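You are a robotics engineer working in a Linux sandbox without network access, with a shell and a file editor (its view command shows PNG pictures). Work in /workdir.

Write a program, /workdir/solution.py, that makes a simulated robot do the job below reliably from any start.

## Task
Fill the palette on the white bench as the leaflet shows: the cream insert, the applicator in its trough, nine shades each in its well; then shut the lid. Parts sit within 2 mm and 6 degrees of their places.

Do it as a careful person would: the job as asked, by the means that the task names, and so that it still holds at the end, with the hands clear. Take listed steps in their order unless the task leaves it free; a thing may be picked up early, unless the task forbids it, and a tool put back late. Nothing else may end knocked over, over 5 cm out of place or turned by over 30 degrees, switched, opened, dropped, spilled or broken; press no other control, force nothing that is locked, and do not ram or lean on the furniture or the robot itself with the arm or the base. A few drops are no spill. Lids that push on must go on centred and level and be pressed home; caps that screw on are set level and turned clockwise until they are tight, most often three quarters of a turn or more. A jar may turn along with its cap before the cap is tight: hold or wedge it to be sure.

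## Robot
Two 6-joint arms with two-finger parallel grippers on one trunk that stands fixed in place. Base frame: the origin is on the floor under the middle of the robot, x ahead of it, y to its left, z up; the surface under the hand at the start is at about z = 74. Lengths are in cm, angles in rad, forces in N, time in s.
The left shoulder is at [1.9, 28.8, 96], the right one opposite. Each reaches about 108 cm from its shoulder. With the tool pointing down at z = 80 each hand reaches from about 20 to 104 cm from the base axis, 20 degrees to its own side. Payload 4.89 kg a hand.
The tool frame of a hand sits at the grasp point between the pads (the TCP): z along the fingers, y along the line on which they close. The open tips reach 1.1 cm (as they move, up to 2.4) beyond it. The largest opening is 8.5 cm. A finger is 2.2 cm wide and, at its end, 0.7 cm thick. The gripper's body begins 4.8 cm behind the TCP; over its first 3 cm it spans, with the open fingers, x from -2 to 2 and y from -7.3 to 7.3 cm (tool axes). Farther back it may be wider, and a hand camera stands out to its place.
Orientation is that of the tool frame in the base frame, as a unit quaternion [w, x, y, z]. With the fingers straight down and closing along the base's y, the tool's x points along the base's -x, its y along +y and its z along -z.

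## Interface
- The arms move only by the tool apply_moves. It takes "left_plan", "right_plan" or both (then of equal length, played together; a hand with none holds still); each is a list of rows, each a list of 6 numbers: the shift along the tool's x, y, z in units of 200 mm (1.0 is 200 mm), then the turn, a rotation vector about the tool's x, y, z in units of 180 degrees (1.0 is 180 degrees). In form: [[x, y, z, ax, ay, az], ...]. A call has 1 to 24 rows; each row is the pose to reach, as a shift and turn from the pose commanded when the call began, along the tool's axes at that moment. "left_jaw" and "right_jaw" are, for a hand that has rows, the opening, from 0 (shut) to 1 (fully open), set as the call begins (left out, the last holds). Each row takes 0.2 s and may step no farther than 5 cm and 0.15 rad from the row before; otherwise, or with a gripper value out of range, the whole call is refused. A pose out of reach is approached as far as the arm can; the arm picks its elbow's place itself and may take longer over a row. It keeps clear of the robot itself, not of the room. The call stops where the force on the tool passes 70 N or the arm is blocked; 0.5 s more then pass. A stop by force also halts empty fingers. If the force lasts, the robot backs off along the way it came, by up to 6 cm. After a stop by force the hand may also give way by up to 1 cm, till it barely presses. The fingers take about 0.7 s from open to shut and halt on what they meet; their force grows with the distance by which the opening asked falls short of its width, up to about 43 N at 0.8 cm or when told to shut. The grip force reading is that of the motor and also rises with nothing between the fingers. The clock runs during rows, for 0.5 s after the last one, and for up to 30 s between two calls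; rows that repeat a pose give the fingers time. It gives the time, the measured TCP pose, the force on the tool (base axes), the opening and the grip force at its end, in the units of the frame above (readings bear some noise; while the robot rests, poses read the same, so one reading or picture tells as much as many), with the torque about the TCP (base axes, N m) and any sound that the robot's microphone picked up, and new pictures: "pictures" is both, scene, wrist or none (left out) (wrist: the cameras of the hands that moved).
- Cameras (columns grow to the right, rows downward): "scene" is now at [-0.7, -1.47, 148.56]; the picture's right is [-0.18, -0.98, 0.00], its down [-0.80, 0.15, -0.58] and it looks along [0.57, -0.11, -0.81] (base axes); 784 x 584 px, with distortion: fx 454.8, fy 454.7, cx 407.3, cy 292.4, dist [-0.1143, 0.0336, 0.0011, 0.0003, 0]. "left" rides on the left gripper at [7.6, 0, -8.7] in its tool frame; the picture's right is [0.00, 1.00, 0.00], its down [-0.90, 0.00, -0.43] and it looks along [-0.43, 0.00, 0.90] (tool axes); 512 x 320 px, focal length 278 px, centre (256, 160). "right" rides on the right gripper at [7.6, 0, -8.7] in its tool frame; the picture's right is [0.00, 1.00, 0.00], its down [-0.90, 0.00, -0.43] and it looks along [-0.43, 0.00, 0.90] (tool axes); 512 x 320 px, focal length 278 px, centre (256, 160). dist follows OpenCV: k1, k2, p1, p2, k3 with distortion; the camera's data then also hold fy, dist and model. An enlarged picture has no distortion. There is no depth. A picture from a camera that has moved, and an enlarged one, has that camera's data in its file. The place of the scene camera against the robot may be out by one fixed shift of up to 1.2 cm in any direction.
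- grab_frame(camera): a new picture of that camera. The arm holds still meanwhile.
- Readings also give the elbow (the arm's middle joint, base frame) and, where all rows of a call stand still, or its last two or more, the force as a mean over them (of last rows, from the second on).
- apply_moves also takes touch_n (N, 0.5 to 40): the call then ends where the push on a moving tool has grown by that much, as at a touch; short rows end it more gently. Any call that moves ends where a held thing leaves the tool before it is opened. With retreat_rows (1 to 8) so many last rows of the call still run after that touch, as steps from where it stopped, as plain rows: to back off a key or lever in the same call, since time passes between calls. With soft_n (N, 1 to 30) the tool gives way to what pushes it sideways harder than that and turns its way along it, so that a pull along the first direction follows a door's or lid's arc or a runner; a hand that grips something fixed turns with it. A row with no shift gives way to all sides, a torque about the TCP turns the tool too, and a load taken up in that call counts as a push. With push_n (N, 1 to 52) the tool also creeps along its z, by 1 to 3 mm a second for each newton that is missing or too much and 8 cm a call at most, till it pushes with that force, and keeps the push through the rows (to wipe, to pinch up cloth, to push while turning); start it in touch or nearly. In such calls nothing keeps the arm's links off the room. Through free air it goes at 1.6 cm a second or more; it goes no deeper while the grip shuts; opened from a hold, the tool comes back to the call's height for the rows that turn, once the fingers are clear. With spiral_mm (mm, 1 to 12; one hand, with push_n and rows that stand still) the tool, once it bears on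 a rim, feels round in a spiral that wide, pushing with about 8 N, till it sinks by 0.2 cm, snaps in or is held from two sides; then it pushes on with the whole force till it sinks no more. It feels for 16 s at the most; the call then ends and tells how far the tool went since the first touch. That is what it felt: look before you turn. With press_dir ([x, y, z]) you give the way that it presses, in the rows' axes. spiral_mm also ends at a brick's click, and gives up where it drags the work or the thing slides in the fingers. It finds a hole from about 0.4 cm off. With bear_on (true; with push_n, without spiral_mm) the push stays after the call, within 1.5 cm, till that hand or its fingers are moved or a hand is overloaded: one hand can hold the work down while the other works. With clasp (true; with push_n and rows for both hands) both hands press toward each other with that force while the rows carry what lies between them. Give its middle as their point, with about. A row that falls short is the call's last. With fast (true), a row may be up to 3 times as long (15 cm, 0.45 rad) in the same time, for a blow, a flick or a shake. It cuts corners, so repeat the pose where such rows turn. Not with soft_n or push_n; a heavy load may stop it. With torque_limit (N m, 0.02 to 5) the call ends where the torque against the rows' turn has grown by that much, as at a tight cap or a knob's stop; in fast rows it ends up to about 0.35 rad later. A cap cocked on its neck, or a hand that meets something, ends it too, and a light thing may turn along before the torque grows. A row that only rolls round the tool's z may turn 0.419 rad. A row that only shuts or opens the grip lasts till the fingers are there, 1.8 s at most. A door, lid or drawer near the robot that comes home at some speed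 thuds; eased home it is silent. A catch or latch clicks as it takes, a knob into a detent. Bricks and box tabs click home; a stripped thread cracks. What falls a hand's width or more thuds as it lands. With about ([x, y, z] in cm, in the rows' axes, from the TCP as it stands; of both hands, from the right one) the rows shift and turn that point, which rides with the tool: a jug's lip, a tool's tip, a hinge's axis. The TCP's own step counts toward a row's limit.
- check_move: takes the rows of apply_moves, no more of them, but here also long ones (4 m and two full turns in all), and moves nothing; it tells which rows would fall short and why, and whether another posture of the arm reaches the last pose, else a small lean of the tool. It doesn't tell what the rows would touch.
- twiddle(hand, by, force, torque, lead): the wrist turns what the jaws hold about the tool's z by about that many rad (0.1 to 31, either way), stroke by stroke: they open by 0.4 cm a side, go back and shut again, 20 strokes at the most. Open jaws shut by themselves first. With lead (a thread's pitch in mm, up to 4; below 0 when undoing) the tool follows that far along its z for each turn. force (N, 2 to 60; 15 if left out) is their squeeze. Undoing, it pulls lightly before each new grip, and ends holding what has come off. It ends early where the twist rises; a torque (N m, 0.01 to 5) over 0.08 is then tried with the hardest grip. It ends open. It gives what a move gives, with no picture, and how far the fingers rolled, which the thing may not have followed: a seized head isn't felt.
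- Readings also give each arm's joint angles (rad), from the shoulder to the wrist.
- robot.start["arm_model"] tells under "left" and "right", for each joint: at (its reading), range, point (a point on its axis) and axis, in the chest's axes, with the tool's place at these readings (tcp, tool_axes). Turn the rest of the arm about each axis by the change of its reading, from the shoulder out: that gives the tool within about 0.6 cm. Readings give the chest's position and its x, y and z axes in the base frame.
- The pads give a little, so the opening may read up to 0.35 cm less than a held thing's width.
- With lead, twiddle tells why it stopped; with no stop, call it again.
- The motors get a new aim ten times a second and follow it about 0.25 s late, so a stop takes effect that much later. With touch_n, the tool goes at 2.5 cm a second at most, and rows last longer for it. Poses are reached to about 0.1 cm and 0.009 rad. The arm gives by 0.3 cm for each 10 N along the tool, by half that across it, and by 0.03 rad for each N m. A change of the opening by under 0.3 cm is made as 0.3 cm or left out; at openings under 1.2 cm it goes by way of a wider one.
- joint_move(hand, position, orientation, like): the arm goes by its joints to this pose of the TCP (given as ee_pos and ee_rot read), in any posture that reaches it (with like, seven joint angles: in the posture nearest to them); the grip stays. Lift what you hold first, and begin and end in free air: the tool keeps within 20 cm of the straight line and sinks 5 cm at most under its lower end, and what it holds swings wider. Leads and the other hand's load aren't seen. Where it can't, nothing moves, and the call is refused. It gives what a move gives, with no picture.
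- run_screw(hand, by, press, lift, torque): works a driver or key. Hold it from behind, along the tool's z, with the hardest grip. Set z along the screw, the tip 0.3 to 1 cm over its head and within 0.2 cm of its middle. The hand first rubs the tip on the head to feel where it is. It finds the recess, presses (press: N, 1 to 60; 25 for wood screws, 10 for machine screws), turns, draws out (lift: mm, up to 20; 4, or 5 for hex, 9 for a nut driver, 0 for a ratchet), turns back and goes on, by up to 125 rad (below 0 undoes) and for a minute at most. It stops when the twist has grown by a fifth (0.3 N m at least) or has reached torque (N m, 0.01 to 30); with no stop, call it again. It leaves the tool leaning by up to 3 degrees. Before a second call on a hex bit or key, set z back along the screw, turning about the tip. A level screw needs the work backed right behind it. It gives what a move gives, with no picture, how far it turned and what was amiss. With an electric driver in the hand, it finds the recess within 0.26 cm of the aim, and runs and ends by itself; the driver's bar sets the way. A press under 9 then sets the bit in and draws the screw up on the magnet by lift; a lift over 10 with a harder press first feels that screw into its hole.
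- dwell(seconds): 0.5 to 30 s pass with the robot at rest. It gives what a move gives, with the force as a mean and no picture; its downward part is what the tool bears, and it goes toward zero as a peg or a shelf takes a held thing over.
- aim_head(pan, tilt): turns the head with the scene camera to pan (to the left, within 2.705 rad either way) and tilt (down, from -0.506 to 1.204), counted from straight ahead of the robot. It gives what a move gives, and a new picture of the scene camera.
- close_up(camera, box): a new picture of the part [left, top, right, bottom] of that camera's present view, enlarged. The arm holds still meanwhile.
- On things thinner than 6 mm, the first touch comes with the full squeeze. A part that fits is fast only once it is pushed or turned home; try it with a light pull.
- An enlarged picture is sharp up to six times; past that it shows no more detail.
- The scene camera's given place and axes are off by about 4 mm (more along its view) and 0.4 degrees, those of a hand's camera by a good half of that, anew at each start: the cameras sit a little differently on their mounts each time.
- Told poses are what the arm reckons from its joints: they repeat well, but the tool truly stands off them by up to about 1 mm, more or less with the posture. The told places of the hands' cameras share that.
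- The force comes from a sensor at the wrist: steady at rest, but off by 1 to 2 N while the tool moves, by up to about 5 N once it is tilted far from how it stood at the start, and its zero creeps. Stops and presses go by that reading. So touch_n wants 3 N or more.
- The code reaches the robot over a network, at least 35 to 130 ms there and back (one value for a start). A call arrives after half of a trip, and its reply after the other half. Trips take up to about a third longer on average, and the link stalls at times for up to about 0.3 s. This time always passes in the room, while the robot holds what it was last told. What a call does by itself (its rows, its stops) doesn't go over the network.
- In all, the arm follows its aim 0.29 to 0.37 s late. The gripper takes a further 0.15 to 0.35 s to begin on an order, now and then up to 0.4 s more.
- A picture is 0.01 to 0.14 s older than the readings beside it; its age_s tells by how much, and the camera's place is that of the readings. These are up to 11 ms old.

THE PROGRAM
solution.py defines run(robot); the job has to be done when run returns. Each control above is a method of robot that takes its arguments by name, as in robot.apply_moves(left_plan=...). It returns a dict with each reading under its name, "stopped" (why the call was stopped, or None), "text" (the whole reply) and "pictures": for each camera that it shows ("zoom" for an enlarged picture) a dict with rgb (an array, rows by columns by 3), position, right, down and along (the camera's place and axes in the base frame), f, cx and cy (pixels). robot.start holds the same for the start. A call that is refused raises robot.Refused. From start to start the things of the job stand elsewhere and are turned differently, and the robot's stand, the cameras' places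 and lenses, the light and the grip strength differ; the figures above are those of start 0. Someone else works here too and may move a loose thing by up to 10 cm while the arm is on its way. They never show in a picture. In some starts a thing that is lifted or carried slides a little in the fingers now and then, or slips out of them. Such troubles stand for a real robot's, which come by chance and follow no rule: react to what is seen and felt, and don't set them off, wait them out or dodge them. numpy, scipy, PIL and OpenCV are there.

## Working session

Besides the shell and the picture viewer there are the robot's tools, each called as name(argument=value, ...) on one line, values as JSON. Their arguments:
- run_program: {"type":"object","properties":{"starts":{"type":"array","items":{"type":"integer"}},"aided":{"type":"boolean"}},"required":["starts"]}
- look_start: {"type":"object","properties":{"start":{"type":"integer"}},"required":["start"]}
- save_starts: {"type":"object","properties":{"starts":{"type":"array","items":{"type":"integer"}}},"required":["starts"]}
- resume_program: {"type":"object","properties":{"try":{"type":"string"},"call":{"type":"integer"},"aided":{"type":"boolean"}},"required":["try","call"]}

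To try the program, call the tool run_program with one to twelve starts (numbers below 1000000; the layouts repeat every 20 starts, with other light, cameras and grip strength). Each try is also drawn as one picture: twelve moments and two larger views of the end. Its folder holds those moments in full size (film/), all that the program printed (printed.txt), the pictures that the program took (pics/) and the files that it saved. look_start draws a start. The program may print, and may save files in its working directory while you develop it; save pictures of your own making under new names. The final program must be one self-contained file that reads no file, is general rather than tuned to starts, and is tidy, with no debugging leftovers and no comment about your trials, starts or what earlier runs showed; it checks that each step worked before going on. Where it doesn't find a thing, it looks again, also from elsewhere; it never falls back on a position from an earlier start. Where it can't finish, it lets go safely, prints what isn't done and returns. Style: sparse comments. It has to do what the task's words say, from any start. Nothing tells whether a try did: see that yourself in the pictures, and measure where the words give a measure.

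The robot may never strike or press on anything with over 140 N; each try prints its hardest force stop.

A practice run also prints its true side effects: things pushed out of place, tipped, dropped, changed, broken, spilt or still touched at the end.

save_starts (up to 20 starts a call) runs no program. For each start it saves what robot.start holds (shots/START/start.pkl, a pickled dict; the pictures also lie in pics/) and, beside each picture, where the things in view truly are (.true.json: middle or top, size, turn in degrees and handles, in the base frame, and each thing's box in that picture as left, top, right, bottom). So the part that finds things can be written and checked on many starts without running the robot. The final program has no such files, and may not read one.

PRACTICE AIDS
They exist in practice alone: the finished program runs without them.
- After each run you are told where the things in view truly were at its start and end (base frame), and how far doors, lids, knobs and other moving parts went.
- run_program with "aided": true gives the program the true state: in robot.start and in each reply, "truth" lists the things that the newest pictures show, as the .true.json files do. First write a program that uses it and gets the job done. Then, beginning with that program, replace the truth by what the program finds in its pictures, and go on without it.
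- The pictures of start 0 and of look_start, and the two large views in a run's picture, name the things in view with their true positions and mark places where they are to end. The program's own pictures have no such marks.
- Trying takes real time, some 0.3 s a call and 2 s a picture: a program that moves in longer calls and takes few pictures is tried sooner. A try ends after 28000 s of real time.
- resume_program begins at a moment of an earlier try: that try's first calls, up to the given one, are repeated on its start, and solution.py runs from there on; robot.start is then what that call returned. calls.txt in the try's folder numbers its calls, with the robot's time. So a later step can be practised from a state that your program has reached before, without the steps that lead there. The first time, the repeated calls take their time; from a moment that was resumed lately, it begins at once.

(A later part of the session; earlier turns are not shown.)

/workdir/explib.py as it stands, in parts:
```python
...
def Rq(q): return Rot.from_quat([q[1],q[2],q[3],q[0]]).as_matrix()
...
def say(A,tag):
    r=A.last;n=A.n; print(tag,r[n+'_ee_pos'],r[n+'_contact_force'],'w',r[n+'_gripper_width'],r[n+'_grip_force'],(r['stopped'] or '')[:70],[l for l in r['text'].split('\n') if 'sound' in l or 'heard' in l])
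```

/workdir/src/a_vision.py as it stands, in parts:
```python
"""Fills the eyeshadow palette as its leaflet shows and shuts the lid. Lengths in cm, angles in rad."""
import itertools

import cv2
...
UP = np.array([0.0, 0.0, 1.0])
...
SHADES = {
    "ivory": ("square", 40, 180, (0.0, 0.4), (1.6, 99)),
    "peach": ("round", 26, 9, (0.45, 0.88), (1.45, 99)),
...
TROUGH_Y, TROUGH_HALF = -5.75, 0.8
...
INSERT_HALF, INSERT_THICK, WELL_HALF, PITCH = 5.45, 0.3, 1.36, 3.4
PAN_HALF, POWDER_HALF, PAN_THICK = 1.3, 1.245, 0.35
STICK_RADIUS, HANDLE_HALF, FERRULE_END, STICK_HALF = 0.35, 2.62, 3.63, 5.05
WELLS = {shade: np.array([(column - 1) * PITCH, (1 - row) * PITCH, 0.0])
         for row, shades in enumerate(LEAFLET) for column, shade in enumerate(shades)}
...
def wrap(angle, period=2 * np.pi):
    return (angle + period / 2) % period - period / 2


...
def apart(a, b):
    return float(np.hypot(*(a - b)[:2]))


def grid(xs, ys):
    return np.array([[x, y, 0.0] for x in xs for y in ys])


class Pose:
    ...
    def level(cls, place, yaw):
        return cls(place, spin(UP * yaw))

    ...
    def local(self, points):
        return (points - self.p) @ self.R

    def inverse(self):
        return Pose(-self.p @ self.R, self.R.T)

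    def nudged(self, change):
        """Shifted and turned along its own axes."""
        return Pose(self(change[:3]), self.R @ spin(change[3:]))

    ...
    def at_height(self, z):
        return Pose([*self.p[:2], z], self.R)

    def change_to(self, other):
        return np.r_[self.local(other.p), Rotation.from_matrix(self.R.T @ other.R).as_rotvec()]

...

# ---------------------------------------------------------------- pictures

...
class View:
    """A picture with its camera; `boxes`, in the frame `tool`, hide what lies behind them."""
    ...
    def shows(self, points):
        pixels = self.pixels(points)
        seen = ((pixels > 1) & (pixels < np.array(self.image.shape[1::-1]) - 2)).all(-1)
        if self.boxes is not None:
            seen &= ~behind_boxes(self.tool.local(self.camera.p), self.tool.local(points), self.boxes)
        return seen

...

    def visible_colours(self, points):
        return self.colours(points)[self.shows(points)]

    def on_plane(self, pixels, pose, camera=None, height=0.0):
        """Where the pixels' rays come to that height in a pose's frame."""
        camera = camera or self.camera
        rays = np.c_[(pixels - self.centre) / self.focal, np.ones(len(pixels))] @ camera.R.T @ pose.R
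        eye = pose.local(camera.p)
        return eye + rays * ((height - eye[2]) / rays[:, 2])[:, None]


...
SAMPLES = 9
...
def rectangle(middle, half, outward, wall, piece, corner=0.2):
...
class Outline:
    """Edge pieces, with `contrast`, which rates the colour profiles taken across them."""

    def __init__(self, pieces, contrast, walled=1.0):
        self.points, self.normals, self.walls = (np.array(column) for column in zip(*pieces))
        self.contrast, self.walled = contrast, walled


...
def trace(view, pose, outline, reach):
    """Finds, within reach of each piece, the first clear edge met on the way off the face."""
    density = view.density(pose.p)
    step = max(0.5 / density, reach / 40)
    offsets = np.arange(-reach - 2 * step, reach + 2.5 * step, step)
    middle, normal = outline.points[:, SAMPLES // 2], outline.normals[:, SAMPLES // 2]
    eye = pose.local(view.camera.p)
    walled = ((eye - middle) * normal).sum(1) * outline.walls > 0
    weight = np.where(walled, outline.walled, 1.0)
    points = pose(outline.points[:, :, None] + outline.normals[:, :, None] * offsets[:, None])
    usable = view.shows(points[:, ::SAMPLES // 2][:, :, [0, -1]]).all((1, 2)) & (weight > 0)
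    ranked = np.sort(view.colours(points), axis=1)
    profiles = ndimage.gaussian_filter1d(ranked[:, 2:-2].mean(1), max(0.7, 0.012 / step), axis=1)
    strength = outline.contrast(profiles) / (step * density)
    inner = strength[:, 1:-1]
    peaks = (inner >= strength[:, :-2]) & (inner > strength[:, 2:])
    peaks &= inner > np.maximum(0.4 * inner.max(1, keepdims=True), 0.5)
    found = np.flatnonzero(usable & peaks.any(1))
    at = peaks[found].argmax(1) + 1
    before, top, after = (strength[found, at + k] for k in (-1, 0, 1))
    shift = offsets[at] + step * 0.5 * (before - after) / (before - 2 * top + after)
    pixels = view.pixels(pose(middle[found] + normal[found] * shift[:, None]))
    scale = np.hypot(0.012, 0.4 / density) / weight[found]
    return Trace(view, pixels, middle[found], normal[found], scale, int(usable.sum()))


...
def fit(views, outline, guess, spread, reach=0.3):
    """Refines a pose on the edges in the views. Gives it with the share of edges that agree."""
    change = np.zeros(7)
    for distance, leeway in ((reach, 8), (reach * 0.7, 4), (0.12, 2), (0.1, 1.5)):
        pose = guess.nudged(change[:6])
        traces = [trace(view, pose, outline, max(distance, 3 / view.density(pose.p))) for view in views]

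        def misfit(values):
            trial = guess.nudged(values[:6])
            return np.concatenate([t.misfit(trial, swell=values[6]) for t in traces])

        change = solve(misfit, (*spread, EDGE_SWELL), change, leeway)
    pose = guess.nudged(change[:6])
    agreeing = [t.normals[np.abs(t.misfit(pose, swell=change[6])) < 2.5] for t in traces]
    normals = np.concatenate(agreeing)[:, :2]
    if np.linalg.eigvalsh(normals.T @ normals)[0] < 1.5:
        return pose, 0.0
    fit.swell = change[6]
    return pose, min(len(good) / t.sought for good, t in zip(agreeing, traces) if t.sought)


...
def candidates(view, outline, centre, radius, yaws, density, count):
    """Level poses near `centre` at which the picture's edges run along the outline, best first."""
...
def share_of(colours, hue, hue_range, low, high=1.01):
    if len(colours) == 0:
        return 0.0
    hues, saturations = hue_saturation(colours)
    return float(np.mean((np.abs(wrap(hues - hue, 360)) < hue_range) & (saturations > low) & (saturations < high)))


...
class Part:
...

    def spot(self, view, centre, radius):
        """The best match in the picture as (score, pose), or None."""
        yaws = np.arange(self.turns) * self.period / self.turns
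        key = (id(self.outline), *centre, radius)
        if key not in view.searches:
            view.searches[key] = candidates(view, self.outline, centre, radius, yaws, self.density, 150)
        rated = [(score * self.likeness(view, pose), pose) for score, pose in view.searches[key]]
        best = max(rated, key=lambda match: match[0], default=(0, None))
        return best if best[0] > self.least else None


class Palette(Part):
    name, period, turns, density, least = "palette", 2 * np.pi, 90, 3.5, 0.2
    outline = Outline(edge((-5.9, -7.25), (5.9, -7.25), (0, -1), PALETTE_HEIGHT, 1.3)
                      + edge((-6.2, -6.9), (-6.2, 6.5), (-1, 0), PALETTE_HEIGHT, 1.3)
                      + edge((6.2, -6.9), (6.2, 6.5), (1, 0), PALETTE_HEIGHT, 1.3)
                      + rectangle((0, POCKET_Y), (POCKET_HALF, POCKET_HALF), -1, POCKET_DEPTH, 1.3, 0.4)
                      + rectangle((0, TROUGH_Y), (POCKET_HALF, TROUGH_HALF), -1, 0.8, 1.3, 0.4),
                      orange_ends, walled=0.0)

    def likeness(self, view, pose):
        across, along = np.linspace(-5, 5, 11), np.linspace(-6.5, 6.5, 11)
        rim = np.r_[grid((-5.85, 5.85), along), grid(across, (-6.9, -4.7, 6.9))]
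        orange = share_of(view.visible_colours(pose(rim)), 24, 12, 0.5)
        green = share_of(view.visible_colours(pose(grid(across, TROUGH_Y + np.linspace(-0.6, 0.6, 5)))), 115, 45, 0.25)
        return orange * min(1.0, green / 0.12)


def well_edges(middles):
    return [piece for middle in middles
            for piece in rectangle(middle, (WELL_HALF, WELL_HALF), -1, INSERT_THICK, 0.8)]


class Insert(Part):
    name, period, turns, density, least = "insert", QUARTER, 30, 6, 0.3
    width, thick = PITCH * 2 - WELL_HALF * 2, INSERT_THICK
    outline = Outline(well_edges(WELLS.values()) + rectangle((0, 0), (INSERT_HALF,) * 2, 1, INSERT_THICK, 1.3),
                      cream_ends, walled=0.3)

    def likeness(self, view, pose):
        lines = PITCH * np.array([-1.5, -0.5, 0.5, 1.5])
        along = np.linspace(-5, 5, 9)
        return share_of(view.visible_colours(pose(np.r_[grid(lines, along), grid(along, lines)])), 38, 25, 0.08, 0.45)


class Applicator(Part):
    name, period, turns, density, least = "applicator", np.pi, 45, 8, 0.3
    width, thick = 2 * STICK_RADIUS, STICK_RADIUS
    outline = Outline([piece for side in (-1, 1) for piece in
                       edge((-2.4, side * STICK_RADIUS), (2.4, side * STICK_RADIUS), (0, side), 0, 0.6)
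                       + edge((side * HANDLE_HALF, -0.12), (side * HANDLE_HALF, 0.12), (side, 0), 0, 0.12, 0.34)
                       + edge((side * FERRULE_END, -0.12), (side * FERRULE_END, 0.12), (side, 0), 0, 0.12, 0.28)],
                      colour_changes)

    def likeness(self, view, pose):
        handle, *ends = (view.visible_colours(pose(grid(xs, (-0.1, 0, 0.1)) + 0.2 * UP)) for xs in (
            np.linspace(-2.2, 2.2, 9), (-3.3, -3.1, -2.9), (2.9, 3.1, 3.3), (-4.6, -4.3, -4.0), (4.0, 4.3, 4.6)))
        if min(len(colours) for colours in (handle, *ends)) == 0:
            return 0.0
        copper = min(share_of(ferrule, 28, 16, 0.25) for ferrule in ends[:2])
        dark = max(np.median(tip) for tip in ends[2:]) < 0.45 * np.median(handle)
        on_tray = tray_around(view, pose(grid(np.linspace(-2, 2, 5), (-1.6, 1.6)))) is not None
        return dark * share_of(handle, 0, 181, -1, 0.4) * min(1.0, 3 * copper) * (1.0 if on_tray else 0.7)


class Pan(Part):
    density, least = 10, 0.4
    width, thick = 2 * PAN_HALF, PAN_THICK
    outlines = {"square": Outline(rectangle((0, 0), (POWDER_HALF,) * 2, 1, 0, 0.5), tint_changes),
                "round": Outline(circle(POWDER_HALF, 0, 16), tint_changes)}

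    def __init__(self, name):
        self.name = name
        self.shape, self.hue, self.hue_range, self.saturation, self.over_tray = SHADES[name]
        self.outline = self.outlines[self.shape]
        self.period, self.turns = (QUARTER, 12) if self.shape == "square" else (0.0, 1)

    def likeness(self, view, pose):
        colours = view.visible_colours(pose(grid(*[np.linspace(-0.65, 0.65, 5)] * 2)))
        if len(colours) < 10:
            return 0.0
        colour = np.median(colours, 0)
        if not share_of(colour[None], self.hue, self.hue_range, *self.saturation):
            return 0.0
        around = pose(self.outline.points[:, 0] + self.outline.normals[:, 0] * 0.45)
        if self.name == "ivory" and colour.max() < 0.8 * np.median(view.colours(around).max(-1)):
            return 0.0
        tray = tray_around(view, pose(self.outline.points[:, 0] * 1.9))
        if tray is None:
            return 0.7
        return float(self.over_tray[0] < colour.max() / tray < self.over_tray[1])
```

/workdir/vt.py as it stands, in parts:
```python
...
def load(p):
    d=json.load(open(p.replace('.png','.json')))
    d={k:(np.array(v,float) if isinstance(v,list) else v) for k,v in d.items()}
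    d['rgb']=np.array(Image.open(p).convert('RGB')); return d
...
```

```bash
cd /workdir && python3 - <<'E'
s=open('src/a_vision.py').read()
def rep(a,b,new):
    global s
    i=s.index(a); j=s.index(b,i); s=s[:i]+new+s[j:]
def sub(a,b):
    global s
    assert a in s,a
    s=s.replace(a,b)
sub('import itertools\n','import copy\nimport itertools\n')
sub('"ivory": ("square", 40, 180,','"ivory": ("square", 40, 25,')
sub('''    def __init__(self, pieces, contrast, walled=1.0):
        self.points, self.normals, self.walls = (np.array(column) for column in zip(*pieces))
        self.contrast, self.walled = contrast, walled''','''    def __init__(self, pieces, contrast):
        self.points, self.normals, self.walls = (np.array(column) for column in zip(*pieces))
        self.contrast = contrast''')
rep('    walled = ((eye','    ranked =','''    wall_shown = np.maximum(((eye - middle) * normal).sum(1) * outline.walls / eye[2], 0)
    points = pose(outline.points[:, :, None] + outline.normals[:, :, None] * offsets[:, None])
    usable = view.shows(pose(outline.points[:, ::SAMPLES // 2])).all(1)
''')
sub("scale = np.hypot(0.012, 0.4 / density) / weight[found]","scale = np.sqrt(0.012 ** 2 + (0.4 / density) ** 2 + wall_shown[found] ** 2)")
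sub("orange_ends, walled=0.0)","orange_ends)")
sub("cream_ends, walled=0.3)","cream_ends)")
sub("    fit.swell = change[6]\n","")
sub('''    return float(np.mean((np.abs(wrap(hues - hue, 360)) < hue_range) & (saturations > low) & (saturations < high)))''',
'''    hue_fits = (np.abs(wrap(hues - hue, 360)) < hue_range) | (saturations < 0.16)
    return float(np.mean(hue_fits & (saturations >= low) & (saturations < high)))''')
sub("38, 25, 0.08, 0.45)","40, 25, 0.0, 0.5)")
sub("share_of(handle, 0, 181, -1, 0.4)","share_of(handle, 40, 25, 0.0, 0.45)")
sub('''    def visible_colours(self''','''    def hidden_by(self, boxes):
        view = copy.copy(self)
        view.boxes = np.r_[self.boxes, boxes]
        return view

    def visible_colours(self''')
rep('    def spot(self','class Palette','''    def spot(self, view, centre, radius, avoid=()):
        """The best match in the picture as (score, pose), or None."""
        yaws = np.arange(self.turns) * self.period / self.turns
        key = (id(self.outline), *centre, radius)
        if key not in view.searches:
            view.searches[key] = candidates(view, self.outline, centre, radius, yaws, self.density, 150)
        rated = [(score * self.likeness(view, pose), pose) for score, pose in view.searches[key]
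                 if all(apart(pose.p, place) > 1.5 for place in avoid)]
        best = max(rated, key=lambda match: match[0], default=(0, None))
        return best if best[0] > self.least else None

    def corners(self, pose):
        (x, y), (low, high) = self.half, self.heights
        return pose(list(itertools.product((-x, x), (-y, y), (low, high))))

    def box(self, pose):
        corners = self.corners(pose)
        return np.array([[corners.min(0), corners.max(0)]])


''')
sub('''    def likeness(self, view, pose):
        across, along = np.linspace(-5, 5, 11), np.linspace(-6.5, 6.5, 11)
        rim = np.r_[grid((-5.85, 5.85), along), grid(across, (-6.9, -4.7, 6.9))]
        orange = share_of(view.visible_colours(pose(rim)), 24, 12, 0.5)
        green = share_of(view.visible_colours(pose(grid(across, TROUGH_Y + np.linspace(-0.6, 0.6, 5)))), 115, 45, 0.25)
        return orange * min(1.0, green / 0.12)''','''    def rim_share(self, view, pose):
        rim = np.r_[grid((-5.85, 5.85), np.linspace(-6.5, 6.5, 14)), grid(np.linspace(-5, 5, 11), (-6.9, -4.7, 6.9))]
        return share_of(view.visible_colours(pose(rim)), 24, 13, 0.5)

    def likeness(self, view, pose):
        trough = grid(np.linspace(-5, 5, 11), TROUGH_Y + np.linspace(-0.6, 0.6, 7))
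        green = share_of(view.visible_colours(pose(trough)), 110, 50, 0.25)
        return self.rim_share(view, pose) * min(1.0, 0.3 + green / 0.15)''')
sub('"palette", 2 * np.pi, 90, 3.5, 0.2','"palette", 2 * np.pi, 90, 3.5, 0.35')
sub("rectangle(middle, (WELL_HALF, WELL_HALF), -1, INSERT_THICK, 0.8)]","rectangle(middle, (WELL_HALF, WELL_HALF), -1, INSERT_THICK, piece)]")
sub('''def well_edges(middles):
    return [piece for middle in middles
            for piece in rectangle''','''def well_edges(middles, piece):
    return [part for middle in middles
            for part in rectangle''')
sub("Outline(well_edges(WELLS.values()) +","Outline(well_edges(WELLS.values(), 0.8) +")
sub("    width, thick = PITCH * 2 - WELL_HALF * 2, INSERT_THICK\n","    half, heights = (INSERT_HALF, INSERT_HALF), (-INSERT_THICK, 0.0)\n    width, opening, squeeze = 2 * (PITCH - WELL_HALF), 5.2, 3.65\n")
sub("    width, thick = 2 * STICK_RADIUS, STICK_RADIUS\n","    half, heights = (STICK_HALF, STICK_RADIUS), (-STICK_RADIUS, STICK_RADIUS)\n    width, opening, squeeze = 2 * STICK_RADIUS, 2.0, 0.3\n")
sub("    width, thick = 2 * PAN_HALF, PAN_THICK\n","    half, heights = (PAN_HALF, PAN_HALF), (-PAN_THICK, 0.0)\n    width, opening, squeeze = 2 * PAN_HALF, 3.4, 2.2\n")
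open('src/a_vision.py','w').write(s)
E
cat > src/b_hand.py <<'E'


PALETTE, INSERT, APPLICATOR = Palette(), Insert(), Applicator()
PANS = [Pan(shade) for shade in WELLS]


# ---------------------------------------------------------------- hands

# A hand's pose is that of its grasp point with z up, y along the closing line and the camera toward -x.
FLIP = np.diag([-1.0, 1.0, -1.0])
FULL_OPENING = 8.5


def tip_reach(width):
    return float(np.interp(width, (0, 1.7, 2.6, 3.4, 4.3, 5.1, 6.8, 8.5),
                           (2.39, 2.43, 2.39, 2.31, 2.19, 2.07, 1.66, 1.08)))


def tips_at(point, yaw, width):
    return Pose.level(point + UP * tip_reach(width), yaw)


def finger_boxes(width):
    half, tip = width / 2, -tip_reach(width)
    slices = ((1.1, 0.8, 0.0, 1.6), (1.2, 1.3, 1.6, 3.2), (1.4, 2.4, 3.2, 4.4), (2.0, 3.4, 4.4, 6.5))
    return np.array([np.sort([[-x, side * (half + 0.12), tip + low], [x, side * (half + y), tip + high]], 0)
                     for side in (-1, 1) for x, y, low, high in slices])


def hand_boxes(width):
    links = min(7.3, width / 2 + 5)
    body = [[[-2, -links, 4.1], [2, links, 7.8]], [[-4, -5, 7.8], [4, 5, 40]], [[-9.5, -4.5, 6.9], [0, 4.5, 12]]]
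    return np.r_[finger_boxes(width), body]


def picture_of(reply):
    return next(iter(reply["pictures"].values()))


def zoom_box(frame, camera, point, half):
    """The part of a camera's frame that shows `half` cm to all sides of the point."""
    size = np.array(frame.image.shape[1::-1], float)
    q = camera.local(point)
    extent = size / 2 * np.clip(half * frame.focal / q[2] / (size[1] / 2), 1 / 6, 1)
    middle = np.clip(frame.focal * q[:2] / q[2] + frame.centre, extent, size - extent)
    return [int(round(value)) for value in (*(middle - extent), *(middle + extent))]


class Hand:
    def __init__(self, robot, name, reply):
        self.robot, self.name, self.side = robot, name, 1 if name == "left" else -1
        self.clicked = False
        self.read(reply)
        self.aim = self.pose
        self.frame = View(picture_of(robot.grab_frame(camera=name)))
        self.camera_seat = self.pose.inverse() @ self.frame.told
        self.white, self.mount, self.rim = None, np.zeros(6), None
        self.parked = False

    def read(self, reply):
        w, x, y, z = reply[self.name + "_ee_rot"]
        self.pose = Pose(reply[self.name + "_ee_pos"], Rotation.from_quat([x, y, z, w]).as_matrix() @ FLIP)
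        self.width = reply[self.name + "_gripper_width"]
        self.grip = reply[self.name + "_grip_force"]
        self.lift = reply[self.name + "_contact_force"][2]
        self.stopped = reply.get("stopped")
        self.clicked |= any("heard" in line and "click" in line for line in reply.get("text", "").splitlines())

    @property
    def tips(self):
        return self.pose.p[2] - tip_reach(self.width)

    def holds(self, part):
        return abs(self.width - part.width) < 0.2 and self.grip > 5

    def play(self, poses, width=None, **options):
        """One call through these poses. Tells whether it ran to its end."""
        changes = np.array([self.aim.change_to(pose) for pose in poses])
        options[self.name + "_plan"] = np.c_[changes[:, :3] @ FLIP / 20, changes[:, 3:] @ FLIP / np.pi].tolist()
        if width is not None:
            options[self.name + "_jaw"] = float(np.clip(width / FULL_OPENING, 0, 1))
        self.read(self.robot.apply_moves(**options))
        self.parked = False
        lag = poses[-1].change_to(self.pose)
        arrived = not self.stopped and np.linalg.norm(lag[:3]) < 0.6 and np.linalg.norm(lag[3:]) < 0.04
        self.aim = poses[-1].nudged(lag / 2) if arrived else self.pose
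        return arrived

    def go(self, *goals, width=None, step=4.5, rest=0, **options):
        """Straight lines through level poses."""
        poses, place, yaw = [], self.aim.p, self.aim.yaw
        for goal in goals:
            count = int(np.ceil(max(np.linalg.norm(goal.p - place) / step, abs(goal.yaw - yaw) / 0.12, 1e-3)))
            poses += [Pose.level(place + (goal.p - place) * k / count, yaw + (goal.yaw - yaw) * k / count)
                      for k in range(1, count + 1)]
            place, yaw = goal.p, goal.yaw
        poses += poses[-1:] * rest
        return all(self.play(poses[k:k + 24], width, **options) for k in range(0, len(poses), 24))

    def go_to_height(self, z, **options):
        return self.go(self.aim.at_height(z), **options)

    def set_jaw(self, width):
        self.play([self.aim] * 3, width)

    def feel_down_to(self, z, step=0.1):
        """Lowers the hand gently. Tells whether it met something on the way."""
        self.go_to_height(z, step=step, touch_n=3)
        return bool(self.stopped)

    def settle(self, goal):
        """Works the joints' friction out with small shakes until the hand stands on the goal."""
        for _ in range(7):
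            error = self.pose.change_to(goal)
            if np.hypot(*error[:2]) < 0.022 and abs(error[2]) < 0.06 and abs(error[5]) < 0.004:
                return
            target = self.aim.nudged(0.7 * error)
            shakes = ((-0.15, 0.15, 0.1), (0.1, -0.1, 0), (-0.05, 0.05, 0), (0, 0, 0), (0, 0, 0))
            if not self.play([Pose(target(shake), target.R) for shake in shakes]):
                return

    def look(self, point=None, half=None):
        if point is None:
            reply = self.robot.grab_frame(camera=self.name)
        else:
            box = zoom_box(self.frame, self.pose @ self.camera_seat, point, half)
            reply = self.robot.close_up(camera=self.name, box=box)
        return View(picture_of(reply), self.white, self.mount, self.pose, finger_boxes(self.width))
E
cat > t6.py <<'E'
import sys,pickle
exec(open('src/a_vision.py').read()+open('src/b_hand.py').read())
from explib import Rq
from PIL import Image
log,TR=pickle.load(open(f'runs/010_start15/log.pkl','rb')); m,W=pickle.load(open(f'pics/mount_15_left.pkl','rb')); ims=[]
for t in ('palhigh','held square lilac','pre square lilac','hover sponge','pre sponge','placed'):
    l=[l for l in log if l['tag'].startswith(t) and l['cam']=='left'][0]; tool=Pose(l['pos'],Rq(l['rot'])@FLIP); v=View(l['pic'],W,m,tool,finger_boxes(l['w']))
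    h,w=v.image.shape[:2]; px=np.stack(np.meshgrid(np.arange(w),np.arange(h)),-1).reshape(-1,2)
    P=v.on_plane(px,Pose.level([0,0,60],0))+[0,0,60]; hid=~v.shows(P).reshape(h,w)
    im=np.clip(l['pic']['rgb']*1.5,0,255).astype(np.uint8); im[hid,2]=160; ims.append(im)
Image.fromarray(np.vstack([np.hstack(ims[:3]),np.hstack(ims[3:])])).save('pics/m.png')
E
python3 t6.py
```

```text
(no output)
```

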